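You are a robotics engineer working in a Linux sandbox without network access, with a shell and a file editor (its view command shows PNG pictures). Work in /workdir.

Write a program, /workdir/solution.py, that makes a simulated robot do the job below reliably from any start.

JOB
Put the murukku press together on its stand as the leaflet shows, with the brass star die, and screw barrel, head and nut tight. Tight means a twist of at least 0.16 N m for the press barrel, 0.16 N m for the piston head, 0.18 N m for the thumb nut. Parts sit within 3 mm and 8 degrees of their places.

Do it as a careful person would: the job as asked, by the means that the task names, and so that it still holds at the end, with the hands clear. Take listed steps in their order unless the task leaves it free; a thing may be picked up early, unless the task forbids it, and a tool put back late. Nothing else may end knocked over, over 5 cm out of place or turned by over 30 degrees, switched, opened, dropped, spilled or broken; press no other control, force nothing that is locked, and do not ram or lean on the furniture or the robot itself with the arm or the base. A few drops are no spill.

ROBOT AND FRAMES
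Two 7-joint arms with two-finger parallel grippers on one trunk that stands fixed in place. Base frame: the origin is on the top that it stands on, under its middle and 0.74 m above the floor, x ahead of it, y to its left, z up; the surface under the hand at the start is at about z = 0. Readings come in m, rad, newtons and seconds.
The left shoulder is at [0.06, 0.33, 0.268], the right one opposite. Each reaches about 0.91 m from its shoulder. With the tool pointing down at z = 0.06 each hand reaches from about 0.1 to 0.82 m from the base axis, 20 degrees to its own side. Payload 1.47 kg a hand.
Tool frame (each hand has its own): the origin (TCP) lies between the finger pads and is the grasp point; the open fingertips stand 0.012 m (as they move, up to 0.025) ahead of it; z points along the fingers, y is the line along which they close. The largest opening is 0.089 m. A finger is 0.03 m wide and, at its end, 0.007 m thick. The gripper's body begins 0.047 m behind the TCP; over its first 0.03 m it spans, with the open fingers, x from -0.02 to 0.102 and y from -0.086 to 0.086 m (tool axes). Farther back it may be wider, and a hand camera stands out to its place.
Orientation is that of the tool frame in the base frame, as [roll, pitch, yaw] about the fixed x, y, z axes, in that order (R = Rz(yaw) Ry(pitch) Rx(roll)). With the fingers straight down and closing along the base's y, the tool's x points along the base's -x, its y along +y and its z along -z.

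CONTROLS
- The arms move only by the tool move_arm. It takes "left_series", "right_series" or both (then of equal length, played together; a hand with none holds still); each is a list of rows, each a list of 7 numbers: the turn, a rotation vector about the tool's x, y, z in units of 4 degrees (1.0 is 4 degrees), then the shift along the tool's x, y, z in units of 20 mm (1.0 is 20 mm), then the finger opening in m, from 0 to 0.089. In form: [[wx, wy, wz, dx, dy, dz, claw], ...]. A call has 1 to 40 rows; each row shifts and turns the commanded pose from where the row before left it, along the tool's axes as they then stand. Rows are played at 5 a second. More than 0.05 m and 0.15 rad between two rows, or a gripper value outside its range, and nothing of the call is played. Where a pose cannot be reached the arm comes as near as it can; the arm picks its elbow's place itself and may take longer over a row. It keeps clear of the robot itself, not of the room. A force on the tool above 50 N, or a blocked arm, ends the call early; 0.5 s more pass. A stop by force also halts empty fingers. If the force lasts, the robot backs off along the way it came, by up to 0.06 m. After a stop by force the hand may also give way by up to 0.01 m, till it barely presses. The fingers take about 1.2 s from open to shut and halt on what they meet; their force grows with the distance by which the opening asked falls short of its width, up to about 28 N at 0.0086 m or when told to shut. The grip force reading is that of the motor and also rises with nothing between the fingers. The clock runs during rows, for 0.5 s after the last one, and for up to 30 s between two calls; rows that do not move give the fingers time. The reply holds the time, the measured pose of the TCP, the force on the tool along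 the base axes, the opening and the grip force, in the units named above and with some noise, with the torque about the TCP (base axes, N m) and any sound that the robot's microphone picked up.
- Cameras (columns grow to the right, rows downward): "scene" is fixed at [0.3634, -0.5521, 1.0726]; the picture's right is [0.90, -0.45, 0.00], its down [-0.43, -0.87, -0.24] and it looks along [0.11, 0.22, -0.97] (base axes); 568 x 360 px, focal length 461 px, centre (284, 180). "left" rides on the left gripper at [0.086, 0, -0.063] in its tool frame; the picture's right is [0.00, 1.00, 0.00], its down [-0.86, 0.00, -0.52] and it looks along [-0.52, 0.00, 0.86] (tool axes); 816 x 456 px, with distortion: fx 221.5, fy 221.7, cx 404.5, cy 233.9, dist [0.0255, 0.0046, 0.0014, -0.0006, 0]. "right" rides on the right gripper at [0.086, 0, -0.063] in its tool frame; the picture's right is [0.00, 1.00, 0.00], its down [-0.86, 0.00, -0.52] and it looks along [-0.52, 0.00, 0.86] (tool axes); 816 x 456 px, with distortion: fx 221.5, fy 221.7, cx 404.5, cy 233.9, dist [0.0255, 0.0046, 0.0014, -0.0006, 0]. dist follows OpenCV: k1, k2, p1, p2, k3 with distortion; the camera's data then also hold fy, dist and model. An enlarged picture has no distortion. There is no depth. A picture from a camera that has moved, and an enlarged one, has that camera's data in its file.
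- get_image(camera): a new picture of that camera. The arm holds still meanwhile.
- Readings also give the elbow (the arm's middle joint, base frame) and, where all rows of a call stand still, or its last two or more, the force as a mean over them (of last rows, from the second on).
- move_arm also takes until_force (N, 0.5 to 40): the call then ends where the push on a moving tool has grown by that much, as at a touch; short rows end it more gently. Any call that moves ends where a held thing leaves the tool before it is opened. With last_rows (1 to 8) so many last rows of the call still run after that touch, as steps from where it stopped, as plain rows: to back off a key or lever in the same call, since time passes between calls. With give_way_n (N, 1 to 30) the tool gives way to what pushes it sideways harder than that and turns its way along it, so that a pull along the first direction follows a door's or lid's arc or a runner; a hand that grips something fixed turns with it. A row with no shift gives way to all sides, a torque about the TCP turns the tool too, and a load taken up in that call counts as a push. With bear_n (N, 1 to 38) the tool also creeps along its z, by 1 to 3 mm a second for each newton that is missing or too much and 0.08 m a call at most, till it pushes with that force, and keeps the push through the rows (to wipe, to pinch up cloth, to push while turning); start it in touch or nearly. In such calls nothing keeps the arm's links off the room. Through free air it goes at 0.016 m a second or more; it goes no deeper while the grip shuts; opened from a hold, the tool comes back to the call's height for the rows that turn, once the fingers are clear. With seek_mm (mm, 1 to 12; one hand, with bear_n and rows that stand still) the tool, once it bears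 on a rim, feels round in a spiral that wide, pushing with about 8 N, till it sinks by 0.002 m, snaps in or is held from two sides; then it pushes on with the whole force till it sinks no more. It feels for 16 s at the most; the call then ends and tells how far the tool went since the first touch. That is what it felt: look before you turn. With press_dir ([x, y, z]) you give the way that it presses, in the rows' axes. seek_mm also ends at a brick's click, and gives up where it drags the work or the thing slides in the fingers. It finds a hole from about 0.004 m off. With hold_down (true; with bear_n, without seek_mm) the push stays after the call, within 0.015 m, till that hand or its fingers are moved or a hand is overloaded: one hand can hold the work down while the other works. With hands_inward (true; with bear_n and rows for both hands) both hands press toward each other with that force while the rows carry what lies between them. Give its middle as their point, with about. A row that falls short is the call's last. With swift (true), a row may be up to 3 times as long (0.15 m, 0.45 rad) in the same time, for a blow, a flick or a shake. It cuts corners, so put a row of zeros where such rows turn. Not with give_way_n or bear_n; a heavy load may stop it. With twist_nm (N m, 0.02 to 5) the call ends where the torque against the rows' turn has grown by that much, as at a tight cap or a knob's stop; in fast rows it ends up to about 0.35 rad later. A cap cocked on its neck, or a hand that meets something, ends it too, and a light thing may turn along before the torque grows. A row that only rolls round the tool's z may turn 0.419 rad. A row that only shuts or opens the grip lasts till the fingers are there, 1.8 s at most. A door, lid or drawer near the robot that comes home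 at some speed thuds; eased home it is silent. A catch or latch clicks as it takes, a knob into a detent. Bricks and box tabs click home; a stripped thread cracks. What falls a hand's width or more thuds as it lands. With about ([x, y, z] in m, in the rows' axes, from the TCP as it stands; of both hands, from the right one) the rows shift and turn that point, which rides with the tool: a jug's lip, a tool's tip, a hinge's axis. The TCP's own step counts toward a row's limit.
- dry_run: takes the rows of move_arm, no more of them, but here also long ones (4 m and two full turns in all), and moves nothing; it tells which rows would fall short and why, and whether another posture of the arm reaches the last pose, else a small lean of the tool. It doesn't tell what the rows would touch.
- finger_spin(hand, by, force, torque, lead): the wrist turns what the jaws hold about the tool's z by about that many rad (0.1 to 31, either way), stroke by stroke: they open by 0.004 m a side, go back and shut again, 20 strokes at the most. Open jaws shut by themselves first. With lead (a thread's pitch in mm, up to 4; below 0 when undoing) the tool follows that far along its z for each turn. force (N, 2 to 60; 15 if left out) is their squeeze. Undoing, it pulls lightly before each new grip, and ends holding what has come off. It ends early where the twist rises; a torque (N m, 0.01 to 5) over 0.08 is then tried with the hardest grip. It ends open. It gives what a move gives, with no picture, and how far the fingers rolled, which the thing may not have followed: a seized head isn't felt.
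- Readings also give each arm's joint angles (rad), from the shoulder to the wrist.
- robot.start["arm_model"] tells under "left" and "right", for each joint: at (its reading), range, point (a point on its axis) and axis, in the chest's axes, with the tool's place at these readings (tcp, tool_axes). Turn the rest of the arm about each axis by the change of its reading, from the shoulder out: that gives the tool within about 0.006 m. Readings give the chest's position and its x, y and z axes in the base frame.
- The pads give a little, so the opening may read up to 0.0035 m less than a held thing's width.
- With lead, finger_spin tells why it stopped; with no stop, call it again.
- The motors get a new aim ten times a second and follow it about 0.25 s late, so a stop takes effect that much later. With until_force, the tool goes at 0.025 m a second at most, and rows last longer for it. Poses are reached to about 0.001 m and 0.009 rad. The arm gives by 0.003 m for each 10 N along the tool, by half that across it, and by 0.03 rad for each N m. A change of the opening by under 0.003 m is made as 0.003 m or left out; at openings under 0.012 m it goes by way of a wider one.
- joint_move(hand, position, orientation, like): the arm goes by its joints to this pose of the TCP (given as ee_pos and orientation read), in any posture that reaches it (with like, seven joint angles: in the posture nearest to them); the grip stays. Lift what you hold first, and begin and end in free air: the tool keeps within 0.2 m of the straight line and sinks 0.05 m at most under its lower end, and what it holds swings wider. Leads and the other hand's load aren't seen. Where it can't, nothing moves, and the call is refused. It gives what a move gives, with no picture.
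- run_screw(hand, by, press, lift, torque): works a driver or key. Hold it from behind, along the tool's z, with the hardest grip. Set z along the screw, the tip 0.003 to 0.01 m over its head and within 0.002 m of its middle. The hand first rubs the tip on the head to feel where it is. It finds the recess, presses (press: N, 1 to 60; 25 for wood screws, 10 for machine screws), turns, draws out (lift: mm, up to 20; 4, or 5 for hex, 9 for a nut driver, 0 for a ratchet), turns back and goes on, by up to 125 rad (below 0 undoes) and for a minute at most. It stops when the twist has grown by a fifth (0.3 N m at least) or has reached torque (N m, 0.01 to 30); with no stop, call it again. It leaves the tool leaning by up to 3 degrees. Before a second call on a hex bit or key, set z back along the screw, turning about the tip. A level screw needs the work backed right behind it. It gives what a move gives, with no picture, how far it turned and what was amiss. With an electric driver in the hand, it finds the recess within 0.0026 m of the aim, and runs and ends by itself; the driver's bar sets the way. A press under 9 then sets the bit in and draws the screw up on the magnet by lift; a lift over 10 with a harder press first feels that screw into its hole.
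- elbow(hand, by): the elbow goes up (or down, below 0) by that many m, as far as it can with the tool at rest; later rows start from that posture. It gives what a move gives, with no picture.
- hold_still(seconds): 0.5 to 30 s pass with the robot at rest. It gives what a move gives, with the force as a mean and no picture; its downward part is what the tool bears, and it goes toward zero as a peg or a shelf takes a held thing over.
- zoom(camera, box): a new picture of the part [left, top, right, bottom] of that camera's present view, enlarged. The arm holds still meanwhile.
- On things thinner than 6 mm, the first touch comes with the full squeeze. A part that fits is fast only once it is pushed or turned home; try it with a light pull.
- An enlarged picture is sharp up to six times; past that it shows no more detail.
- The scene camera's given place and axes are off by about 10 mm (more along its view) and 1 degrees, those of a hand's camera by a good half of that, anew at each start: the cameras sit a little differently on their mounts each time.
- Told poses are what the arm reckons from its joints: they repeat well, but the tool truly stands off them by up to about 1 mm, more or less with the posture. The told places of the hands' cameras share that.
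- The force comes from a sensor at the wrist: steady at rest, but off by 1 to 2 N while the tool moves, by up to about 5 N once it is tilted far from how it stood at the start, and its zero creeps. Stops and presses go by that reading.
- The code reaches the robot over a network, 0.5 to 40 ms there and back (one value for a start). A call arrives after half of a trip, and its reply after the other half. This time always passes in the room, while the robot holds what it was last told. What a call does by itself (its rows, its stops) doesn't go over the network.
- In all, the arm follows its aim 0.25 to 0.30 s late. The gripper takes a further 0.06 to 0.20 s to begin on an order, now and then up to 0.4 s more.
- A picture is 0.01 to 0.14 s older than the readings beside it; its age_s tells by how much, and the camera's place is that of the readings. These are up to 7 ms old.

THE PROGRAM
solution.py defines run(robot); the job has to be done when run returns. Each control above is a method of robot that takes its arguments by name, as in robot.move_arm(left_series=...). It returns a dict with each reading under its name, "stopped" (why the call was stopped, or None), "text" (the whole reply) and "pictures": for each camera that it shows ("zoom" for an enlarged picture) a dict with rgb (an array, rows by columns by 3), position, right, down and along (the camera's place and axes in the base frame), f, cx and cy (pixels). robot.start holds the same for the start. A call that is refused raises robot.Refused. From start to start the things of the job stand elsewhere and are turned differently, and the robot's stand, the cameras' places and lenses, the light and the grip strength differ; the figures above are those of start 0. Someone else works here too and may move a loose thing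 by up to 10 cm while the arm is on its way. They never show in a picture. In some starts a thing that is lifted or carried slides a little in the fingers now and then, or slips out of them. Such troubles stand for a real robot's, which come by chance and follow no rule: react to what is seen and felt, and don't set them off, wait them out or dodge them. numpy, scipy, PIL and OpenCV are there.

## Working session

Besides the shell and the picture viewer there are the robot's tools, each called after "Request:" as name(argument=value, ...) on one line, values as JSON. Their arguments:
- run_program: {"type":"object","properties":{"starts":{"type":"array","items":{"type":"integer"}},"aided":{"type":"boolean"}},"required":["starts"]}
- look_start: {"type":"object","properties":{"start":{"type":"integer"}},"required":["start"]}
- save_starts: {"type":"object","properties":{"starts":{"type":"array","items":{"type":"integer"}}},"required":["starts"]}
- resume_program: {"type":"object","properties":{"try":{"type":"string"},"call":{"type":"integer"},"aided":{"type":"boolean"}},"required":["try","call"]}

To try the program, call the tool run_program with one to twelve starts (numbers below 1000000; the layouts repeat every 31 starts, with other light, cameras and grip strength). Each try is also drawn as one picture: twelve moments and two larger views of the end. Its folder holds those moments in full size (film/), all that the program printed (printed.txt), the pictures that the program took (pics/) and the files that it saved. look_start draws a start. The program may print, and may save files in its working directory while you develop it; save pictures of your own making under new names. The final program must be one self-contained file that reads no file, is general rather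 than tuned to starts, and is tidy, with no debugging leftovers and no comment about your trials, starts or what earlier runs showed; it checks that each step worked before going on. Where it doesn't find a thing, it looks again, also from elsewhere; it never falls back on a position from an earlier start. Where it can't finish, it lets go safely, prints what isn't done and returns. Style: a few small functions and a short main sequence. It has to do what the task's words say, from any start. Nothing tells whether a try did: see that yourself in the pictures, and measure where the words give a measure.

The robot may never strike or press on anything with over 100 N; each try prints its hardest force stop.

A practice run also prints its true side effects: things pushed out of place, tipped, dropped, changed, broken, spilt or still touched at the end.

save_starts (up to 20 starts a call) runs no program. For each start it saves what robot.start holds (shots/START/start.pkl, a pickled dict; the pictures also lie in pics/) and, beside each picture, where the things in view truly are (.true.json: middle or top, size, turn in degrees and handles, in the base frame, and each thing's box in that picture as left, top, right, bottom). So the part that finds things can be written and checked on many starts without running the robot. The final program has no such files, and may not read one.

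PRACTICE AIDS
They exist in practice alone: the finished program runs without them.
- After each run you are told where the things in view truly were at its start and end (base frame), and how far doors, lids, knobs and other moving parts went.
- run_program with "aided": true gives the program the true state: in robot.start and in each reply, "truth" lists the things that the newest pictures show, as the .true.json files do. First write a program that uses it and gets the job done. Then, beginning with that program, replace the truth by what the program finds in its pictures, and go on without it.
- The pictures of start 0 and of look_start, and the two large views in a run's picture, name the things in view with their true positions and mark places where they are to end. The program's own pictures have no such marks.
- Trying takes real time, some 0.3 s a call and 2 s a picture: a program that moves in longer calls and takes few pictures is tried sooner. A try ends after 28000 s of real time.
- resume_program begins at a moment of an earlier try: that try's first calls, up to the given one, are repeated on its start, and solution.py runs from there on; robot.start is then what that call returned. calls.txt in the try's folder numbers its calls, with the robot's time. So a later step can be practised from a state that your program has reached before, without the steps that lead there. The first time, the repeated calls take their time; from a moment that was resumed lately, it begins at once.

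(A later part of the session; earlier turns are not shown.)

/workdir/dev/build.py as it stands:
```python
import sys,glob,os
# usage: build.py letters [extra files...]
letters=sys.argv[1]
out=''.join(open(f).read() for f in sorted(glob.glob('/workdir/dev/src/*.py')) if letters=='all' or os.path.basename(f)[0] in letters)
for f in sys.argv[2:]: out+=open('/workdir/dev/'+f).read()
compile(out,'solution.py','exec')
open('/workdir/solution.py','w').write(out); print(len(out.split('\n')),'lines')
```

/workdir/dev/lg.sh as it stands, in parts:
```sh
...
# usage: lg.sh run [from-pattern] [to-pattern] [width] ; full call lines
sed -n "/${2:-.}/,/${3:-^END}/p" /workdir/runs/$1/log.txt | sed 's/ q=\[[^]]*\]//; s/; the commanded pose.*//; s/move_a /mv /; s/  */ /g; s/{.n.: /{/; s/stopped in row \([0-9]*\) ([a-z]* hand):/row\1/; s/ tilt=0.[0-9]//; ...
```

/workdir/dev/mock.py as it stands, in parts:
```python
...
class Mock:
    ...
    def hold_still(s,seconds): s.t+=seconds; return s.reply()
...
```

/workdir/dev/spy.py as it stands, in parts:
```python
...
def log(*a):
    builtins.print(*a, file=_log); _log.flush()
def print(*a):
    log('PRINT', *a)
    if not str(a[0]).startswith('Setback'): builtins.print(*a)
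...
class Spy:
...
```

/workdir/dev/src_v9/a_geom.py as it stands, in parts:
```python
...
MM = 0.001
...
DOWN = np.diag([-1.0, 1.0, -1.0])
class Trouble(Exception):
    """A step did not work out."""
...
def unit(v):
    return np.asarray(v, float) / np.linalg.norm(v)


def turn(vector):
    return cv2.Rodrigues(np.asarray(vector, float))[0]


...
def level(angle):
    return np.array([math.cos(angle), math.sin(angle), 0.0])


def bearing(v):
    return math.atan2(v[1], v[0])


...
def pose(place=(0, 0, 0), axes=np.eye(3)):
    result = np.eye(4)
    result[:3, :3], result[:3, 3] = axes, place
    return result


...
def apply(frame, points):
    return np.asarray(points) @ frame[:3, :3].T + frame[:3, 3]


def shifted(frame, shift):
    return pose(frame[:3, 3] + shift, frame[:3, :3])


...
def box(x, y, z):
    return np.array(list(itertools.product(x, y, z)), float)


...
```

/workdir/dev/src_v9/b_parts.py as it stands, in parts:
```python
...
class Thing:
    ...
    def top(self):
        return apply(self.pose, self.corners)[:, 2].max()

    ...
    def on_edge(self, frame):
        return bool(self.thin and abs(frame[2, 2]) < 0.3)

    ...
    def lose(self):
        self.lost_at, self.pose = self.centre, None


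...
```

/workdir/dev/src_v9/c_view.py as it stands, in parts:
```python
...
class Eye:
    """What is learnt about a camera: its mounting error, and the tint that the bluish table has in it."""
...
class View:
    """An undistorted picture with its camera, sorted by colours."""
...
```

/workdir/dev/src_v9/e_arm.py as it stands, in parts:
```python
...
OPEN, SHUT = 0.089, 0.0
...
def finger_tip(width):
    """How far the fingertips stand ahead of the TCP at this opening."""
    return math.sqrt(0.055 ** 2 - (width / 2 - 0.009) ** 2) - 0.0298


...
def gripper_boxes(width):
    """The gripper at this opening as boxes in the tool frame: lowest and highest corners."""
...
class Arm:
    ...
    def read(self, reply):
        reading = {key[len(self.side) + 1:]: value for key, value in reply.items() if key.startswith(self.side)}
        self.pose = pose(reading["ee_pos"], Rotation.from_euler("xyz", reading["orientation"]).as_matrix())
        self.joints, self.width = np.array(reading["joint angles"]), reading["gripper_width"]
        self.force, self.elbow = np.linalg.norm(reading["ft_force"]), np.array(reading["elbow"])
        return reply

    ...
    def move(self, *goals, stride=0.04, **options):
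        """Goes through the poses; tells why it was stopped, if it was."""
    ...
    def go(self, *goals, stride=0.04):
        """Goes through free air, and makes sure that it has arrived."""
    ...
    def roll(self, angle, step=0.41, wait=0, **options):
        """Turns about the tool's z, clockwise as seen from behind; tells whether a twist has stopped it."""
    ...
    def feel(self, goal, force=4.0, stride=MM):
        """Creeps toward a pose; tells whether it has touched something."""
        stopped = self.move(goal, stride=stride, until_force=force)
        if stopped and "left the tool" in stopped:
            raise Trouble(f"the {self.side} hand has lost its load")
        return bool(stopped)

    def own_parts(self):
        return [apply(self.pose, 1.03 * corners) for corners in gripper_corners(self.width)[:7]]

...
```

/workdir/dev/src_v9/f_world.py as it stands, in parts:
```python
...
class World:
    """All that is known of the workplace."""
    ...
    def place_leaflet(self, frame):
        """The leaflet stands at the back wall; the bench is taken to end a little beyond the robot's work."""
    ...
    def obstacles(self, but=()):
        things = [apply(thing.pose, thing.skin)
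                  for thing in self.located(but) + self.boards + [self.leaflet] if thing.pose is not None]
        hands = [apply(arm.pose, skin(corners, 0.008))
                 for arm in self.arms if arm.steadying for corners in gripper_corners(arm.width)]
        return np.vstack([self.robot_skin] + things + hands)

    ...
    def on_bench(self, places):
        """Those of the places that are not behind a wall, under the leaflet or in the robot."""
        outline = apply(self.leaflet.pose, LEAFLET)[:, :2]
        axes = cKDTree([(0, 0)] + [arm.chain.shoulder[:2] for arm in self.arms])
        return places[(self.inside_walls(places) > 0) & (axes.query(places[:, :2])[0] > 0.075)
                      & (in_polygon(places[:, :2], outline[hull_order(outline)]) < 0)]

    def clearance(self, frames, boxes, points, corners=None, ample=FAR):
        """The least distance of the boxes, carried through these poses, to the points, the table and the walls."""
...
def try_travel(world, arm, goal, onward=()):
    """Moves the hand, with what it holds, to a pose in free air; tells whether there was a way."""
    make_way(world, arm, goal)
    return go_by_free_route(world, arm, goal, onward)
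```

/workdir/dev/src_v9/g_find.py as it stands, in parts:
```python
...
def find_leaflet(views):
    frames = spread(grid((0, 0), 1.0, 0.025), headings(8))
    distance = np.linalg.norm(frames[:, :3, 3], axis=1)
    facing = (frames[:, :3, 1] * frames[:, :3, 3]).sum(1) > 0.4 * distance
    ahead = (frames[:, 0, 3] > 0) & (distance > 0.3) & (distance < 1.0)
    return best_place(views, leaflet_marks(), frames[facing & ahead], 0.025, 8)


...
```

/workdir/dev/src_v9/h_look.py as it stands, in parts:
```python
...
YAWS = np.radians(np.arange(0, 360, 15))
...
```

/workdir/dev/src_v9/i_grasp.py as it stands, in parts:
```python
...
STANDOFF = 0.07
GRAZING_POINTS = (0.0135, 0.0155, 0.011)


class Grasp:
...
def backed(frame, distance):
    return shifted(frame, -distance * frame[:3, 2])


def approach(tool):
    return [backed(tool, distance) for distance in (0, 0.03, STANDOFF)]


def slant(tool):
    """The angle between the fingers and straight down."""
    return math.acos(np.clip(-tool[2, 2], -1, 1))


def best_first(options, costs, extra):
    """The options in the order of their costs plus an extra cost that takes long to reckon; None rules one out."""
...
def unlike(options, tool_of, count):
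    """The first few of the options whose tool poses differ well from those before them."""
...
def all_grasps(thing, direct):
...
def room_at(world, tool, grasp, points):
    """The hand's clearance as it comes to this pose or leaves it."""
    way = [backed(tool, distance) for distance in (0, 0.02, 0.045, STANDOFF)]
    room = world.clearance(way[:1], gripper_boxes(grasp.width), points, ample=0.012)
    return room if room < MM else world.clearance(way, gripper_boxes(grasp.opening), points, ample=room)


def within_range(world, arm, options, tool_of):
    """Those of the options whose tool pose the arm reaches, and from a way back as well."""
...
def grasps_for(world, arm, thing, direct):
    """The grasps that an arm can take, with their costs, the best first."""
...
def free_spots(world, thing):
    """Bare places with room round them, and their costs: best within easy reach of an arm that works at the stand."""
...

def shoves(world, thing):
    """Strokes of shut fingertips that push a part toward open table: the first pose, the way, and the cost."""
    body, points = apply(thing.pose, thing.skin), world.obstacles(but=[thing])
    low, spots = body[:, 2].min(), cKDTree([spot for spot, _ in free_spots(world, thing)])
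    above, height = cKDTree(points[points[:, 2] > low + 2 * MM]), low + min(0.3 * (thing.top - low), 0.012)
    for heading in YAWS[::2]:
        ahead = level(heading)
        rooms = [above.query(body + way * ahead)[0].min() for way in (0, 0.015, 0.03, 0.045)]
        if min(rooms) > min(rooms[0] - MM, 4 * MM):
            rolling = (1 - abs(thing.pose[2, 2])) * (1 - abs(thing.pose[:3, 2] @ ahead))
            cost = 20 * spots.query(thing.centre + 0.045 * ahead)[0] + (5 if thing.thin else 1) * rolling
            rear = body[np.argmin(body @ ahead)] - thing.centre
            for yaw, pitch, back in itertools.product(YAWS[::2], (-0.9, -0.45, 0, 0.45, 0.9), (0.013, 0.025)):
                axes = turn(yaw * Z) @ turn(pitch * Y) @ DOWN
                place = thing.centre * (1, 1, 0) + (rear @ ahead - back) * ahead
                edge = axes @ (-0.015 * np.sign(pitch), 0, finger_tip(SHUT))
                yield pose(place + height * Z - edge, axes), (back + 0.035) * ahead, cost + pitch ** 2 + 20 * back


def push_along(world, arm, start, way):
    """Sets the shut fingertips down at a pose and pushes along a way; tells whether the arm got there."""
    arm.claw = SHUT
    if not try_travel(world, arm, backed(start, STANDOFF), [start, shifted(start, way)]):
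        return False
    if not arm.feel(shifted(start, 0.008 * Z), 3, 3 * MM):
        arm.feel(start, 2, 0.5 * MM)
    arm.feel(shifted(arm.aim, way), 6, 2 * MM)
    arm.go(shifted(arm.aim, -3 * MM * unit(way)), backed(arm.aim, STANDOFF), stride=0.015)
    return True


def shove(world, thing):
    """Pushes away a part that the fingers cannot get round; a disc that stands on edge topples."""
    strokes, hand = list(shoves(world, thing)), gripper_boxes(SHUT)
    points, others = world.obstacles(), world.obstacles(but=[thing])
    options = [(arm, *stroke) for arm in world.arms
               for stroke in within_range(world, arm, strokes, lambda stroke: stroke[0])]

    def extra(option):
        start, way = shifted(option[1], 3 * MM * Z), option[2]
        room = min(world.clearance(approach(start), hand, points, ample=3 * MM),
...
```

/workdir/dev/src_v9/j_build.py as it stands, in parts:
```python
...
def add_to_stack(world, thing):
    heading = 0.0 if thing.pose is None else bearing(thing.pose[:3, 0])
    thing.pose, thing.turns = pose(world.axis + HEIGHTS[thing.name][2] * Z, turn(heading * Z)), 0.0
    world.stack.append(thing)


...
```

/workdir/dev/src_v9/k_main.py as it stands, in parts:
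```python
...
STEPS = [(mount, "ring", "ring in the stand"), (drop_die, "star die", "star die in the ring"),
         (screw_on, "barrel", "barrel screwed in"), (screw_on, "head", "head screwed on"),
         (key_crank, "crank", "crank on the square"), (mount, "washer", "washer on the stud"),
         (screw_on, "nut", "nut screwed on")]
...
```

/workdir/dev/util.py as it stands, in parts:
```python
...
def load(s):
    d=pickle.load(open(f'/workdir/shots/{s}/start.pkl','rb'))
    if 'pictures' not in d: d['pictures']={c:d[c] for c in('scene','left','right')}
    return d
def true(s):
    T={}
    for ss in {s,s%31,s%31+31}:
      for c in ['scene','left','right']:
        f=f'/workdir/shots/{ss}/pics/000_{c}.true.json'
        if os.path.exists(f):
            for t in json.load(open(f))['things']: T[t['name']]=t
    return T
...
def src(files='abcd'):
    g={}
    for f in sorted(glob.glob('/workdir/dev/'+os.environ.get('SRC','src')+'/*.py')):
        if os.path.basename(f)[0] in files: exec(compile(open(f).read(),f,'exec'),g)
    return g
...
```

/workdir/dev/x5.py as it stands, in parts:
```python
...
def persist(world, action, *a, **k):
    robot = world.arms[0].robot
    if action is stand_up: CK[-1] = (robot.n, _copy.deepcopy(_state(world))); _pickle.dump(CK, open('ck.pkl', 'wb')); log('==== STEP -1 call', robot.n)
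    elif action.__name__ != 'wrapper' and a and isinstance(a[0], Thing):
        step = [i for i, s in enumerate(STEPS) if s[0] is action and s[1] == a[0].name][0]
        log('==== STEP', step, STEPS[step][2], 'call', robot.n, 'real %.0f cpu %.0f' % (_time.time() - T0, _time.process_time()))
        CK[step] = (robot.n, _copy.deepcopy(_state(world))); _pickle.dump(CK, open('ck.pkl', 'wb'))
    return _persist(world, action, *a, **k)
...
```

```bash
cd /workdir/dev; cat src/h_look.py; python - <<'EOF'
import cv2, numpy as np
ims=[cv2.resize(cv2.imread('/workdir/runs/061_start239/pics/%d_zoom.png'%n),(408,228)) for n in (640,646,651,694)]
cv2.imwrite('/workdir/dev/a.png',np.hstack(ims))
EOF
```

```text
# ---------------------------------------------------------------- looking round

YAWS = np.radians(np.arange(0, 360, 15))
GOOD_MATCH = 0.5


def viewpoints(world, arm, place, height):
    """Poses from which an arm's camera sees a place, with their wrist angles, lines of sight and costs."""
    backs = np.repeat((0.0, 0.05, 0.1, 0.15, 0.22), len(YAWS))
    frames = np.array([from_above(place * (1, 1, 0) + height * Z - back * level(yaw), yaw)
                       for back, yaw in zip(backs, itertools.cycle(YAWS))])
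    points, hand = world.obstacles(), gripper_boxes(OPEN)
    fine = [reached and world.clearance([frame], hand, points) > 0.02
            for frame, reached in zip(frames, world.reaches(arm, frames))]
    sights = (frames[fine] @ arm.mount)[:, :3, 3] - place
    wrists = arm.chain.solve(frames)[0][fine, 6]
    return frames[fine], wrists, sights / np.linalg.norm(sights, axis=1)[:, None], 4 * backs[fine]


def best_viewer(world, place, height):
    """The arm that sees a place best from two sides, preferring one that is at work and near the bench's middle."""
    def cost(arm):
        _, _, sights, costs = viewpoints(world, arm, place, height)
        pairs = costs + costs[:, None] - 2 * np.minimum(np.linalg.norm(sights - sights[:, None], axis=2), 0.8)
        aside = np.linalg.norm((apply(world.leaflet.pose, -0.28 * Y) - arm.chain.shoulder)[:2]) > 0.62
        return pairs.min(initial=9.0) + 0.9 * aside + 0.15 * arm.waiting
    return min(world.arms, key=cost)


def look_round(world, arm, place, radius, heights):
    """Enlarged views of a place, one from each height, from sides as different as they can be."""
    views, earlier = [], []
    arm.claw = OPEN
    for height in heights:
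        frames, wrists, sights, costs = viewpoints(world, arm, place, height)
        turning = np.abs(wrists - arm.joints[6])
        if earlier:
            costs = costs + 0.03 * turning - 2 * np.minimum(cKDTree(earlier).query(sights)[0], 0.8)
        elif len(costs):
            costs = costs + 0.1 * turning - 2 * np.minimum(np.linalg.norm(sights - sights[:, None], axis=2)
                                                          - costs / 2, 0.8).max(1)
        for index in np.argsort(costs)[:30:3]:
            with contextlib.suppress(NoRoom):
                if try_travel(world, arm, frames[index]):
                    views.append(arm.zoom(place, radius))
                    earlier.append(sights[index])
                    break
    return views


def neighbours(world, thing):
    """The things that may hide part of a thing, or pass for it."""
    return world.located(but=[thing] if "wood" in thing.colours else [thing, world.stack[0]])


def stands_free(world, disc, frame):
    """Whether a disc on edge has open ground under it; the edges of other things shine much like its rim."""
    points, middle = world.obstacles(but=[disc]), apply(frame, disc.middle)
    ground = points[np.linalg.norm((points - middle)[:, :2], axis=1) < 0.012, 2].max(initial=0)
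    return abs(middle[2] - disc.radius - ground) < 4 * MM


def identify(world, thing, views, middle, half, shunned=()):
    """Looks for a thing in the pictures, within a square; notes its pose and tells whether it was found."""
    others, places = neighbours(world, thing), world.on_bench(grid(middle, half, thing.radius / 5))
    best = GOOD_MATCH
    for start in proposals(thing, views, places, others) + ([] if thing.pose is None else [thing.pose]):
        frame, match = settle(thing, start, views, others)
        centre = apply(frame, thing.middle)
        match -= 0.3 * sum(np.linalg.norm(centre - place) < 0.015 for place in shunned)
        match -= 0.3 * ramp(np.linalg.norm(centre - middle), 0.45, 0.7)
        match -= 0.3 * ramp(np.abs(apply(frame, thing.corners)[:, 2].min() - LEVELS).min(), 4 * MM, 10 * MM)
        match -= 0.3 * (thing.on_edge(frame) and not stands_free(world, thing, frame))
        if match > best and sum(view.covers(centre) for view in views) > 1:
            thing.pose, best = frame, match
    return best > GOOD_MATCH


def calibrate(world, arm):
    """Learns how an arm's camera sits on its mount, unless that is known."""
    if not arm.eye.calibrated:
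        stand, low = world.stack[0], max(0.14, max(part.top for part in world.stack) + 0.06)
        views = look_round(world, arm, stand.centre, 0.1, low + np.array([0.1, 0, 0.08, 0]))
        frame = stand.pose
        if len(views) < 3 or fit_mounting(arm.eye, stand, views, world.located(but=[stand])) < 0.6:
            arm.eye.error, stand.pose = np.eye(4), frame
            raise Trouble(f"the {arm.side} camera has no clear view of the stand")
        arm.eye.calibrated = True


def stations(world):
    """Places that cover the bench: first the row along the leaflet, then the next one, then the rest."""
    rows = [(x, y, 0) for y in (-0.24, -0.5) for x in (-0.39, -0.13, 0.13, 0.39)]
    rest = [(x, y, 0) for y in (0, -0.24, -0.5) for x in (-0.62, 0.62)] + [(x, 0, 0) for x in (-0.36, 0.36)]
    return apply(world.leaflet.pose, rows + rest)


def view_station(world, place):
    return look_round(world, best_viewer(world, place, 0.27), place, 0.19, (0.27, 0.27))


def nearest_first(places, near):
    return places[np.argsort(np.linalg.norm(places - near, axis=1))]


def search(world, thing):
    """Looks for a thing where it was lost, then all over the bench; shuns what was mistaken for it before."""
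    places = stations(world)
    if thing.lost_at is not None:
        places = [thing.lost_at * (1, 1, 0), *nearest_first(places, thing.lost_at)]
    for place in places + world.chance.normal(0, 0.02, np.shape(places)) * (1, 1, 0):
        if identify(world, thing, view_station(world, place), place, 0.22, thing.mirages):
            return
    thing.mirages = []
    raise Trouble(f"the {thing.name} is nowhere in sight")


def close_views(world, arm, place, radius, top):
    calibrate(world, arm)
    return look_round(world, arm, place, radius + 0.025, [max(0.14, top + 0.07)] * 2)


def inspect(world, arm, thing):
    """Measures a thing's pose from close by; tells whether it is still about where it was."""
    views = close_views(world, arm, thing.centre, thing.radius, thing.top)
    if views and not identify(world, thing, views, thing.centre, 0.06):
        thing.mirages.append(thing.centre)
        thing.lose()
    elif views and mistaken(thing, views):
        thing.pose = thing.flipped()
    return bool(views) and thing.pose is not None


def spot_stand(world, views, middle, half):
    """Looks for the stand in the pictures and puts it, with what is on it, where it is seen."""
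    stand = world.stack[0]
    frame, score = best_place(views, stand_marks(), spread(grid(middle, half, 0.02), [np.eye(3)]), 0.02, 0)
    if score > 0.55:
        for part in world.stack[1:]:
            part.pose = shifted(part.pose, frame[:3, 3] - stand.pose[:3, 3])
        stand.pose = frame
    return score > 0.55


def fit_stack(world, views):
    """The place of the stand and that of the axis of the round parts on it, as the pictures show them, or None."""
    stand, parts = world.stack[0], [part for part in world.stack[1:] if part.name in ("ring", "barrel", "head")]
    frame, match = fit(stand, stand.pose, views, RESTING, others=world.located(but=[stand]))
    axis, axis_match = frame, match
    if parts:
        pieces = [(colour, np.maximum(corners + part.pose[2, 3] * Z, (-1, -1, stand.height)))
                  for part in parts for colour, corners in part.pieces]
        start = pose(world.axis + frame[:3, 3] - stand.pose[:3, 3])
        axis, axis_match = fit(Thing("press", pieces, spacing=1), start, views, RESTING, COARSE_TO_FINE[2:],
                               world.located(but=[stand, world.things["star die"], *parts]))
    if math.isnan(match):
        frame, match = axis, axis_match
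    return (frame[:3, 3], axis[:3, 3]) if min(match, axis_match) > 0.45 and gap(frame, axis) < 5 * MM else None


def gauge_stack(world, arm):
    """Measures where the press stands, as this arm sees it; searches for it if it has been moved."""
    crank = world.things["crank"]
    for _ in range(2):
        top, around = max(part.top for part in world.stack), world.axis
        views = close_views(world, arm, around + top / 2 * Z, 0.055 + top / 4, top)
        if crank in world.stack:
            crank.pose = best_heading(crank, views, crank.pose[:3, 3])
        if found := fit_stack(world, views):
            for part in world.stack:
                part.pose[:2, 3] = found[part is not world.stack[0]][:2]
            world.gauged_by = arm
            return
        places = [around, *nearest_first(stations(world), around)[:4]]
        if not any(spot_stand(world, view_station(world, place), place, 0.2) for place in places):
            break
    raise Trouble("the stand is not in clear sight")


def get_bearings(world, robot):
    """Finds the leaflet, and with it the bench and the walls, and draws both hands up and back."""
    scene = robot.start["pictures"]["scene"]
    views = [View(scene, Eye(scene))] + [View(arm.lens, arm.eye, arm.own_parts()) for arm in world.arms]
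    for swivel in (0.8, 1.6, None):
        frame, score = find_leaflet(views)
        if score > 0.5:
            world.place_leaflet(frame)
            for arm in world.arms:
                arm.go(pose(arm.posts[0][:3, 3], arm.aim[:3, :3]))
            return
        for arm in world.arms if swivel else ():
            arm.go(shifted(arm.aim, 0.03 * Z))
            arm.go(arm.aim @ pose(axes=turn(-math.copysign(swivel, arm.joints[6]) * Z)))
            views = views[-4:] + [arm.look()]
    raise Trouble("the leaflet is not in sight")


def map_table(world, views):
    """Finds the two boards, and the bare parts of the table."""
    middles = apply(world.leaflet.pose, [(-0.3, -0.24, 0), (0.3, -0.24, 0)])
    found = [[find_board(board, views, middle, world.located()) for middle in middles] for board in world.boards]
    crossed = found[0][1][1] + found[1][0][1] > found[0][0][1] + found[1][1][1] + 0.1
    world.boards[0].pose, world.boards[1].pose = found[0][int(crossed)][0], found[1][1 - crossed][0]
    places = grid(middles.mean(0), 0.7, 0.01)
    table = np.nan_to_num([view.shows("table", places) for view in views]).max(0) > 0.5
    side = round(len(places) ** 0.5)
    table = ndimage.binary_erosion(ndimage.binary_closing(table.reshape(side, side)), iterations=3)
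    world.bare = world.on_bench(places[table.ravel()])


def survey(world):
    """Maps the bench: the stand, the boards, the bare table and whatever parts are in sight."""
    middle, views = apply(world.leaflet.pose, -0.26 * Y), []
    for row in np.split(stations(world)[:8], 2):
        views += [view for place in row for view in view_station(world, place)]
        if spot_stand(world, views, middle, 0.5):
            break
    else:
        raise Trouble("the stand is not in sight")
    for arm in sorted(world.arms, key=lambda arm: arm.waiting):
        if any(view.eye is arm.eye for view in views):
            calibrate(world, arm)
    nearby = spread(grid(world.leaflet.pose[:3, 3], 0.03, 0.01), [world.leaflet.pose[:3, :3]])
    frame, score = best_place(views, leaflet_marks(), nearby, 0.01, 3)
    if score > 0.5:
        world.leaflet.pose = frame
    for thing in world.things.values():
        if thing.pose is None:
            identify(world, thing, views, middle, 0.7)
    map_table(world, views)
```

View /workdir/dev/a.png

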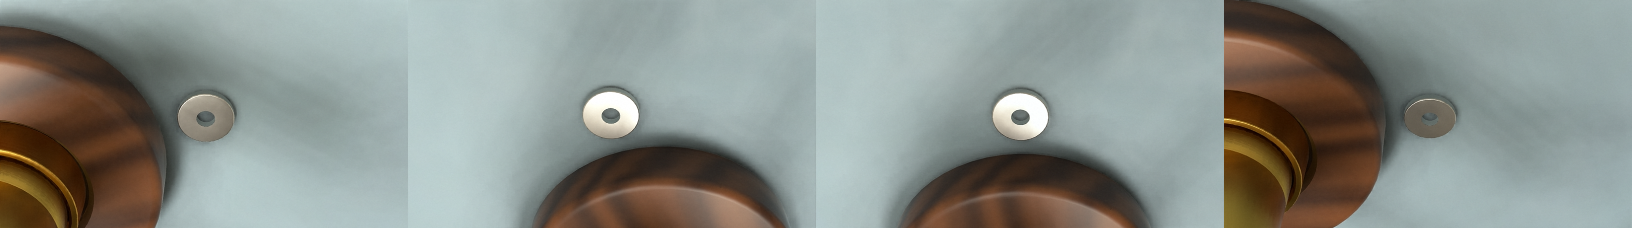

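```bash
cd /workdir/dev; cat > t61.py <<'EOF'
from mock import *
import time
def setup(layout, crank_yaw, stack=('ring', 'star die', 'barrel', 'head', 'crank')):
    g = src('abcdefghijk'); pose, turn, Z, Y = g['pose'], g['turn'], g['Z'], g['Y']
    T = true(layout); robot = Mock(g, layout); w = g['World'](robot); w.robot = robot
    scene = robot.start['pictures']['scene']
    views = [g['View'](scene, g['Eye'](scene))] + [g['View'](a.lens, a.eye, a.own_parts()) for a in w.arms]
    w.place_leaflet(g['find_leaflet'](views)[0])
    w.stack[0].pose = pose(T['press stand']['centre'][:2] + [0])
    for n in stack: g['add_to_stack'](w, w.things[n])
    if 'crank' in stack: w.things['crank'].pose[:3, :3] = turn(np.radians(crank_yaw) * Z)
    for b, n in zip(w.boards, ('die board', 'crank board')): b.pose = pose(T[n]['centre'][:2] + [0], turn(np.radians(T[n]['yaw']) * Z)) if n in T else None
    w.bare = w.on_bench(g['apply'](w.leaflet.pose, g['box'](np.arange(-.55, .55, .01), np.arange(-.42, -.1, .01), [0])))
    return g, T, robot, w
if __name__ == '__main__':
    g, T, robot, w = setup(22, -115); G = type('G', (), g); th = w.things['washer']; th.pose = G.pose((0.211, -0.098, 0))
    points = w.obstacles(but=[th])
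    for direct in (True, False):
        allg = list(G.all_grasps(th, direct))
        for arm in w.arms:
            inr = G.within_range(w, arm, allg, lambda x: x.tool)
            rooms = np.array([G.room_at(w, G.shifted(x.tool, 0.005 * x.grazing * G.Z), x, points) for x in inr])
            print(direct, arm.side, len(allg), len(inr), 'room>1mm', (rooms > 0.001).sum(), 'max', rooms.max(initial=-1), 'final', len(list(G.grasps_for(w, arm, th, direct))))
        rooms = np.array([G.room_at(w, G.shifted(x.tool, 0.005 * x.grazing * G.Z), x, points) for x in allg])
        print(' any arm', (rooms > 0.001).sum(), sorted({(round(np.degrees(G.slant(x.tool))), round(np.degrees(G.bearing(-x.tool[:3, 2]))), int(np.sign(x.tool[2, 0]))) for x, r in zip(allg, rooms) if r > 0.001}))
    st = list(G.shoves(w, th)); print('strokes', len(st), sorted({round(np.degrees(G.bearing(s[1]))) for s in st}))
    hand = G.gripper_boxes(0.0); pts, others = w.obstacles(), w.obstacles(but=[th])
    for arm in w.arms:
        inr = G.within_range(w, arm, st, lambda s: s[0])
        r = np.array([[w.clearance(G.approach(G.shifted(s[0], 0.003 * G.Z)), hand, pts, ample=0.003), w.clearance([G.shifted(s[0], 0.003 * G.Z + s[1] / c) for c in (1, 1.5, 3)], hand, others, ample=0.003)] for s in inr])
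        print(arm.side, len(inr), (r > 0.0025).sum(0), (r.min(1) > 0.0025).sum())
EOF
python t61.py
```

```text
True left 96 76 room>1mm 0 max -0.0028113368898630142 final 0
True right 96 53 room>1mm 0 max -0.00318817887455225 final 0
 any arm 0 []
False left 384 222 room>1mm 0 max -0.001748460917870641 final 0
False right 384 166 room>1mm 0 max -0.001748460917870641 final 0
 any arm 14 [(50, -90, 1), (50, -75, 1), (50, -60, 1), (60, -90, 1), (60, -75, 1), (60, -60, 1), (60, -45, 1)]
strokes 960 [-150, -120, -90, -60, -30, 0, 30, 180]
left 716 [17  0] 0
right 547 [8 0] 0
```

```bash
cd /workdir/dev; nproc; cat > t62.py <<'EOF'
from t61 import *
from multiprocessing import Pool
def one(a):
    layout, name = a
    g, T, robot, w = setup(layout, -115, ('ring', 'star die', 'barrel', 'head', 'crank') if name != 'star die' else ('ring',)); G = type('G', (), g); th = w.things[name]; out = []
    class Found(Exception): pass
    def push_along(world, arm, start, way, *a, **k): raise Found('S' if not (a and a[0] or k) else 'D')
    g['push_along'] = push_along
    r0 = 0.059 + np.abs(th.corners[:, 0]).max()
    for gapmm in (0, 7, 15, 25):
        row = ''
        for b in np.radians(np.arange(0, 360, 45) + 15):
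            th.pose = G.pose(w.axis + (r0 + gapmm / 1000) * G.level(b))
            if np.linalg.norm(th.pose[:2, 3]) < 0.1: row += '-'; continue
            if any(next(G.grasps_for(w, arm, th, False), None) for arm in w.arms): row += 'g'; continue
            try: G.shove(w, th)
            except Found as e: row += str(e)
            except G.Trouble: row += '!'
        out.append(row)
    return '%2d %-8s %s' % (layout, name, ' '.join(out))
if __name__ == '__main__':
    with Pool(4) as p:
        for r in p.imap(one, [(l, n) for n in sys.argv[1].split(',') for l in (22, 0, 1, 5)]): print(r, flush=True)
EOF
OMP_NUM_THREADS=1 timeout 560 python t62.py washer,nut
```

```text
2
22 washer   !!!!!!!! gg!!!g!g gggg!ggg ggg!gggg
 0 washer   !!!!!!g! S!ggg!gg gggggggg gggggggg
 1 washer   !!!!g!!! SggSgggg gggggggg gggggggg
 5 washer   !g!!g!!! SgSSg!!! gggggggg gggggggg
22 nut      ggg!!!gg ggg!!ggg gggg!ggg gggg!ggg
 0 nut      g!ggg!gg gSgggggg gggggggg gggggggg
 1 nut      gggggggg gggggggg gggggggg gggggggg
 5 nut      ggggg!gg ggggg!gg gggggggg gggggggg
```

```bash
cd /workdir; python - <<'EOF'
import sys; sys.path.insert(0, 'dev')
from ed import *
s = open('dev/src/i_grasp.py').read()
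s = s[:s.index('def shoves(')] + '''def shoves(world, thing):
    """Strokes of shut fingertips that take a part toward open table: first pose, way, whether they drag, and cost.

    They push the part from behind, or drag a low one by its top.
    """
    body, points = apply(thing.pose, thing.skin), world.obstacles(but=[thing])
    low, spots = body[:, 2].min(), cKDTree([spot for spot, _ in free_spots(world, thing)])
    above, height = cKDTree(points[points[:, 2] > low + 2 * MM]), low + min(0.3 * (thing.top - low), 0.012)
    for ahead in map(level, YAWS[::2]):
        rooms = [above.query(body + way * ahead)[0].min() for way in (0, 0.015, 0.03, 0.045)]
        if min(rooms) > min(rooms[0] - MM, 4 * MM):
            rolling = (1 - abs(thing.pose[2, 2])) * (1 - abs(thing.pose[:3, 2] @ ahead))
            cost = 20 * spots.query(thing.centre + 0.045 * ahead)[0] + (5 if thing.thin else 1) * rolling
            rear = ((body - thing.centre) @ ahead).min()
            touches = [((rear - back) * ahead + height * Z, back + 0.035, False, 20 * back) for back in (0.013, 0.025)]
            touches += [(-0.4 * rear * ahead + thing.top * Z, 0.04, True, 1.5)] * int(thing.top - low < 0.02)
            for yaw, lean, (place, way, drags, more) in itertools.product(YAWS[::2], LEANS, touches):
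                axes = turn(yaw * Z) @ turn(lean) @ DOWN
                edge = axes @ (-0.015 * np.sign(lean[1]), -0.0075 * np.sign(lean[0]), finger_tip(SHUT))
                start = pose(thing.centre * (1, 1, 0) + place - edge, axes)
                yield start, way * ahead, drags, cost + lean @ lean + more + 0.5 * abs(lean[0])


def push_along(world, arm, start, way, drags=False):
    """Sets the shut fingertips down at a pose and pushes or drags along a way; tells whether the arm got there."""
    arm.claw = SHUT
    if not try_travel(world, arm, backed(start, STANDOFF), [start, shifted(start, way)]):
        return False
    if not arm.feel(shifted(start, 0.008 * Z), 3, 3 * MM):
        arm.feel(start, 2, 0.5 * MM)
    if drags:
        arm.roll(0, wait=5, bear_n=4)
    arm.move(shifted(arm.aim, way), stride=2 * MM, **{"bear_n": 4} if drags else {"until_force": 6})
    arm.go(shifted(arm.aim, 3 * MM * (Z if drags else -unit(way))), backed(arm.aim, STANDOFF), stride=0.015)
    return True


def shove(world, thing):
    """Moves away a part that the fingers cannot get round; a disc that stands on edge topples."""
    strokes, hand = list(shoves(world, thing)), gripper_boxes(SHUT)
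    points, others = world.obstacles(), world.obstacles(but=[thing])
    options = [(arm, *stroke) for arm in world.arms
               for stroke in within_range(world, arm, strokes, lambda stroke: stroke[0])]

    def extra(option):
        start, way = shifted(option[1], 3 * MM * Z), option[2]
        room = min(world.clearance(approach(start), hand, points, ample=3 * MM),
                   world.clearance([shifted(start, way / count) for count in (1, 1.5, 3)], hand, others, ample=3 * MM))
        return 0.3 * option[0].waiting if room > 2.5 * MM else None
    ranked = best_first(options, [option[-1] for option in options], extra)
    for *stroke, _ in unlike(ranked, lambda option: option[1], 8):
        if push_along(world, *stroke):
            thing.mirages += [thing.centre] * thing.on_edge(thing.pose)
            thing.lose()
            return
    raise Trouble(f"the {thing.name} is out of reach")
'''
s = s.replace('''GRAZING_POINTS = (0.0135, 0.0155, 0.011)
''', '''GRAZING_POINTS = (0.0135, 0.0155, 0.011)
LEANS = [pitch * Y for pitch in (-0.9, -0.45, 0, 0.45, 0.9)] + [roll * X for roll in (-0.7, -0.35, 0.35, 0.7)]
''')
open('dev/src/i_grasp.py', 'w').write(s)
EOF
cd dev; sed -i 's/Pool(4)/Pool(2)/' t62.py; time OMP_NUM_THREADS=1 timeout 570 python t62.py washer,nut
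```

```text
22 washer   DD!!!!DD ggSD!gSg gggg!ggg gggSgggg
 0 washer   DDDDDDgD SSgggSgg gggggggg gggggggg
 1 washer   DDDDgDDD SggSgggg gggggggg gggggggg
 5 washer   DgDDg!D! SgSSgDSS gggggggg gggggggg
22 nut      gggD!Dgg gggD!ggg gggg!ggg gggg!ggg
 0 nut      gDgggSgg gSgggggg gggggggg gggggggg
 1 nut      gggggggg gggggggg gggggggg gggggggg
 5 nut      gggggDgg gggggSgg gggggggg gggggggg
real	4m42.184s
user	9m2.633s
sys	0m0.734s
```

Request:
save_starts(starts=[239,237])

```text
shots/239: start.pkl, pics/000_scene.true.json, pics/000_right.true.json, pics/000_left.true.json
shots/237: start.pkl, pics/000_scene.true.json, pics/000_right.true.json, pics/000_left.true.json
```

```bash
cd /workdir; cat > dev/x14.py <<'EOF'

def rebuilt(robot, number, axis, stack, crank_yaw, boards, loose):
    global T0
    T0 = _time.time(); robot = Spy(robot); robot.start = _pickle.load(open('/workdir/shots/%d/start.pkl' % number, 'rb'))
    if 'pictures' not in robot.start: robot.start['pictures'] = {c: robot.start[c] for c in ('scene', 'left', 'right')}
    w = World(robot); scene = robot.start['pictures']['scene']
    w.place_leaflet(find_leaflet([View(scene, Eye(scene))] + [View(a.lens, a.eye, a.own_parts()) for a in w.arms])[0])
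    r = robot.hold_still(seconds=0.5)
    for a in w.arms: a.read(r); a.aim = a.pose
    w.stack[0].pose = pose(axis)
    for n in stack: add_to_stack(w, w.things[n])
    w.things['crank'].pose[:3, :3] = turn(np.radians(crank_yaw) * Z)
    for b, (x, y, yaw) in zip(w.boards, boards): b.pose = pose((x, y, 0), turn(np.radians(yaw) * Z))
    for n, p in loose.items(): w.things[n].pose = pose(p)
    w.bare = w.on_bench(apply(w.leaflet.pose, box(np.arange(-.55, .55, .01), np.arange(-.42, -.1, .01), [0])))
    return w
_pa = push_along
def push_along(world, arm, start, way, drags=False):
    r = _pa(world, arm, start, way, drags); log('  = push_along', r, arm.side, 'drags' if drags else 'pushes', start[:3, 3], start[:3, 2], way); return r
def run(robot):
    w = rebuilt(robot, 239, (0.191, -0.024, 0), ('ring', 'star die', 'barrel', 'head', 'crank'), -115, [(0.256, 0.277, -89), (0.265, -0.33, -90)],
                {'washer': (0.211, -0.098, 0), 'nut': (0.186, -0.321, 0.012), 'copper die': (0.208, 0.196, 0.021), 'steel die': (0.204, 0.356, 0.021)})
    try:
        for action, name, _ in STEPS[5:6]:
            if not persist(w, action, w.things[name], tries=4): print('FAILED', name); break
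    except Exception: log(_tb.format_exc()); builtins.print(_tb.format_exc()[-600:])
EOF
python dev/build.py all spy.py x5.py x14.py
```

```text
2299 lines
```

Request:
resume_program(try="061_start239", call=643, aided=true)

```text
start 239: the program ran to its end; ended at 1539 s after 284 calls; force stops 0; side effects: none; picture: runs/063_start239/film.png
truly, at the start (base frame, m): press stand middle [0.191, -0.025, 0.011], turned 115.0 degrees; die ring middle [0.355, 0.268, 0.02], turned -36.0 degrees; star die middle [0.206, 0.276, 0.022], turned -89.0 degrees; washer middle [0.21, -0.39, 0.023], turned -90.0 degrees; press barrel middle [0.29, 0.379, 0.037], turned -119.0 degrees; piston head middle [0.327, -0.22, 0.03], turned 17.0 degrees; thumb nut middle [0.186, -0.321, 0.019], turned 168.0 degrees; murukku press leaflet middle [0.494, -0.061, 0.133], turned -91.0 degrees; crank board middle [0.265, -0.33, 0.011], turned -90.0 degrees; ribbon die middle [0.208, 0.196, 0.022], turned -89.0 degrees; die board middle [0.256, 0.277, 0.011], turned -89.0 degrees; sev die middle [0.204, 0.356, 0.022], turned -89.0 degrees
truly, at the end (base frame, m): press stand middle [0.191, -0.024, 0.011], turned 113.0 degrees; die ring middle [0.19, -0.023, 0.025], turned -125.0 degrees; star die middle [0.191, -0.023, 0.021], turned -109.0 degrees; crank middle [0.173, -0.054, 0.163], turned -115.0 degrees; washer middle [0.386, -0.054, 0.002], turned -149.0 degrees; press barrel middle [0.19, -0.023, 0.07], turned 161.0 degrees; piston head middle [0.19, -0.023, 0.1], turned -116.0 degrees; thumb nut middle [0.186, -0.321, 0.019], turned 168.0 degrees; murukku press leaflet middle [0.5, -0.061, 0.133], turned -91.0 degrees; crank board middle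 [0.265, -0.33, 0.011], turned -90.0 degrees; ribbon die middle [0.208, 0.196, 0.022], turned -89.0 degrees; die board middle [0.256, 0.277, 0.011], turned -89.0 degrees
FAILED washer
```

```bash
cd /workdir; grep -v " dry \|zoom\|get_image\|foot_height" runs/062_start239/log.txt | sed 's/move_a //; s/tq=\[[^]]*\]//; s/; the commanded pose.*//; s/ q=\[[^]]*\]//' | cut -c1-200 | sed -n '/> shove/,$p' | head -70
```

```text
grep: runs/062_start239/log.txt: No such file or directory
```

```bash
cd /workdir; grep -v " dry \|zoom\|get_image\|foot_height" runs/063_start239/log.txt | sed 's/move_a //; s/tq=\[[^]]*\]//; s/; the commanded pose.*//; s/ q=\[[^]]*\]//' > /tmp/l.txt; grep -v "^  #" /tmp/l.txt | cut -c1-170 | grep -v "calibrate\|recover\|PRINT"; sed -n '/> shove/,/push_along/p' /tmp/l.txt | head -14 | cut -c1-220
```

```text
==== STEP 5 washer on the stud call 1 real 2 cpu 2
  = choose_plan washer None False
> inspect washer left
  = fit_mounting 0.99 [ 0.0024 -0.0015 -0.0058 -0.0046  0.0037  0.006 ]
  = identify washer True [ 0.2102 -0.0981  0.0015] tilt 0.0 true [0.211, -0.098, 0.002] tilt 180 yaw 127.0
  = inspect washer True [ 0.2102 -0.0981  0.0015] tilt 0.0 true [0.211, -0.098, 0.002] tilt 180 yaw 127.0
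  = choose_plan washer None False
> shove washer
  = push_along True left pushes [ 0.184  -0.1248  0.0244] [-0.3221  0.5579 -0.7648] [0.052 0.03  0.   ]
> search washer
  = identify washer True [ 0.232  -0.0862  0.0015] tilt 0.0 true [0.233, -0.086, 0.002] tilt 180 yaw 120.0
  = choose_plan washer None False
> inspect washer left
  = identify washer True [ 0.2317 -0.0863  0.0015] tilt 0.0 true [0.233, -0.086, 0.002] tilt 180 yaw 120.0
  = inspect washer True [ 0.2317 -0.0863  0.0015] tilt 0.0 true [0.233, -0.086, 0.002] tilt 180 yaw 120.0
  = choose_plan washer None False
> shove washer
  = push_along True left pushes [ 0.2679 -0.077   0.0244] [-0.3221  0.5579 -0.7648] [-0.052 -0.03   0.   ]
> search washer
  = identify washer True [ 0.1893 -0.1112  0.0015] tilt 0.0 true [0.189, -0.111, 0.002] tilt 180 yaw 120.0
  = choose_plan washer left True
> gauge_stack left
    fit fit_stack stand 1.00 [-0.0001  0.0001 -0.     -0.      0.     -0.0235]
    fit fit_stack press 0.76 [-0.0018 -0.0006 -0.     -0.      0.     -0.0068]
  = gauge_stack [ 0.1891 -0.0245  0.    ] stand [ 0.1905 -0.0246] true [0.191, -0.024, 0.011] tilt 0 yaw 113.0 | true [0.173, -0.054, 0.163] tilt 10 yaw -115.0
> inspect washer left
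  = identify washer True [ 0.1885 -0.1109  0.0015] tilt 0.0 true [0.189, -0.111, 0.002] tilt 180 yaw 120.0
  = inspect washer True [ 0.1885 -0.1109  0.0015] tilt 0.0 true [0.189, -0.111, 0.002] tilt 180 yaw 120.0
  = choose_plan washer left True
> pick washer left
> last_look washer left
    fit last_look washer 1.00 [ 0.0009  0.0023  0.      0.      0.     -0.0131]
> put_down left
> look_in_hand left
  = look_in_hand washer None slid [0. 0. 0. 0. 0. 0.] [ 0.3065 -0.1249  0.0435] true [0.307, -0.123, 0.043] tilt 179 yaw 125.0
  = choose_plan washer right True
> gauge_stack right
  = fit_mounting 0.98 [ 0.0069  0.0025 -0.0118  0.0033  0.008  -0.0021]
    fit fit_stack stand 0.96 [ 0.0002 -0.     -0.     -0.      0.     -0.0029]
    fit fit_stack press 0.87 [ 0.      0.0016 -0.      0.      0.     -0.0707]
  = gauge_stack [ 0.1893 -0.0229  0.    ] stand [ 0.1907 -0.0232] true [0.191, -0.024, 0.011] tilt 0 yaw 113.0 | true [0.173, -0.054, 0.163] tilt 10 yaw -115.0
> inspect washer right
  = identify washer True [ 0.3075 -0.1232  0.0015] tilt 0.0 true [0.307, -0.123, 0.002] tilt 180 yaw 125.0
  = inspect washer True [ 0.3075 -0.1232  0.0015] tilt 0.0 true [0.307, -0.123, 0.002] tilt 180 yaw 125.0
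  = choose_plan washer left True
> gauge_stack left
    fit fit_stack stand 1.00 [-0.0003 -0.0013 -0.     -0.     -0.     -0.0422]
    fit fit_stack press 0.86 [ 0.0008  0.0006 -0.      0.     -0.      0.0018]
  = gauge_stack [ 0.1898 -0.0235  0.    ] stand [ 0.1904 -0.0245] true [0.191, -0.024, 0.011] tilt 0 yaw 113.0 | true [0.173, -0.054, 0.163] tilt 10 yaw -115.0
> inspect washer left
  = identify washer True [ 0.3068 -0.1241  0.0015] tilt 0.0 true [0.307, -0.123, 0.002] tilt 180 yaw 125.0
  = inspect washer True [ 0.3068 -0.1241  0.0015] tilt 0.0 true [0.307, -0.123, 0.002] tilt 180 yaw 125.0
  = choose_plan washer left True
> pick washer left
> last_look washer left
    fit last_look washer 1.00 [-0.0007  0.0028  0.     -0.      0.     -0.0019]
> search washer
  = identify washer True [ 0.3847 -0.0547  0.0015] tilt 0.0 true [0.386, -0.054, 0.002] tilt 0 yaw -149.0
  = choose_plan washer left True
> inspect washer left
  = identify washer True [ 0.3852 -0.0548  0.0015] tilt 0.0 true [0.386, -0.054, 0.002] tilt 0 yaw -149.0
  = inspect washer True [ 0.3852 -0.0548  0.0015] tilt 0.0 true [0.386, -0.054, 0.002] tilt 0 yaw -149.0
  = choose_plan washer right True
> gauge_stack right
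    fit fit_stack stand 1.00 [ 0.0004  0.0011 -0.     -0.      0.     -0.0412]
    fit fit_stack press 0.87 [-0.0005 -0.0009 -0.      0.      0.      0.1205]
  = gauge_stack [ 0.1897 -0.0233  0.    ] stand [ 0.1908 -0.0235] true [0.191, -0.024, 0.011] tilt 0 yaw 113.0 | true [0.173, -0.054, 0.163] tilt 10 yaw -115.0
> inspect washer right
  = identify washer True [ 0.3858 -0.054   0.0015] tilt 0.0 true [0.386, -0.054, 0.002] tilt 0 yaw -149.0
  = inspect washer True [ 0.3858 -0.054   0.0015] tilt 0.0 true [0.386, -0.054, 0.002] tilt 0 yaw -149.0
  = choose_plan washer right True
> pick washer right
> last_look washer right
    fit last_look washer nan [0. 0. 0. 0. 0. 0.]
< TROUBLE in pick washer : the fingers have missed the washer
  = choose_plan washer right True
> inspect washer right
  = identify washer True [ 0.3857 -0.0539  0.0015] tilt 0.0 true [0.386, -0.054, 0.002] tilt 0 yaw -149.0
  = inspect washer True [ 0.3857 -0.0539  0.0015] tilt 0.0 true [0.386, -0.054, 0.002] tilt 0 yaw -149.0
  = choose_plan washer right True
> pick washer right
> last_look washer right
    fit last_look washer 1.00 [-0.0008 -0.0003 -0.     -0.     -0.      0.0258]
< TROUBLE in pick washer : the fingers have missed the washer
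> shove washer
  #41 l {'n': 12} t=1143 p=[ 0.2374 -0.1273  0.1137] tilt=26.4 yaw=113 f=[0.3 0.5 0.2]  w=0.0000 g=23 
  #42 l {'n': 13} t=1146 p=[ 0.2068 -0.1645  0.0783] tilt=40.0 yaw=30 f=[-0.7  0.2 -0.6]  w=0.0000 g=23 
  #43 l {'n': 1} t=1147 p=[ 0.2067 -0.1644  0.0788] tilt=39.9 yaw=30 f=[-0.3  0.4 -0.5]  w=0.0000 g=23 
  #44 l {'n': 22, 'until_force': 3} t=1152 p=[ 0.184  -0.1265  0.0324] tilt=39.9 yaw=30 f=[-0.2  0.3 -0.4]  w=0.0000 g=23 
  #45 l {'n': 16, 'until_force': 2} t=1156 p=[ 0.1838 -0.1264  0.0249] tilt=39.9 yaw=30 f=[-0.1  0.3 -0.5]  w=0.0000 g=22 
  #46 l {'n': 30, 'until_force': 6} t=1162 p=[ 0.2355 -0.096   0.0249] tilt=39.8 yaw=30 f=[-0.9 -0.1  1.6]  w=0.0000 g=23 
  #47 l {'n': 6} t=1164 p=[ 0.2587 -0.1343  0.0777] tilt=39.8 yaw=30 f=[-0.3  0.2 -0.6]  w=0.0000 g=22 
  = push_along True left pushes [ 0.184  -0.1248  0.0244] [-0.3221  0.5579 -0.7648] [0.052 0.03  0.   ]
> shove washer
  #71 l {'n': 10} t=1207 p=[ 0.2848 -0.0315  0.123 ] tilt=14.3 yaw=-175 f=[0.6 0.2 0.2]  w=0.0000 g=23 
  #72 l {'n': 12} t=1210 p=[ 0.288  -0.0738  0.1   ] tilt=31.1 yaw=114 f=[-0.1  0.2  0. ]  w=0.0000 g=23 
  #73 l {'n': 12} t=1213 p=[ 0.2908 -0.1159  0.0776] tilt=40.0 yaw=30 f=[-0.2 -0.1 -0.8]  w=0.0000 g=22 
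  #74 l {'n': 1} t=1214 p=[ 0.2906 -0.1158  0.0778] tilt=40.0 yaw=30 f=[-0.1  0.3 -0.4]  w=0.0000 g=23 
```

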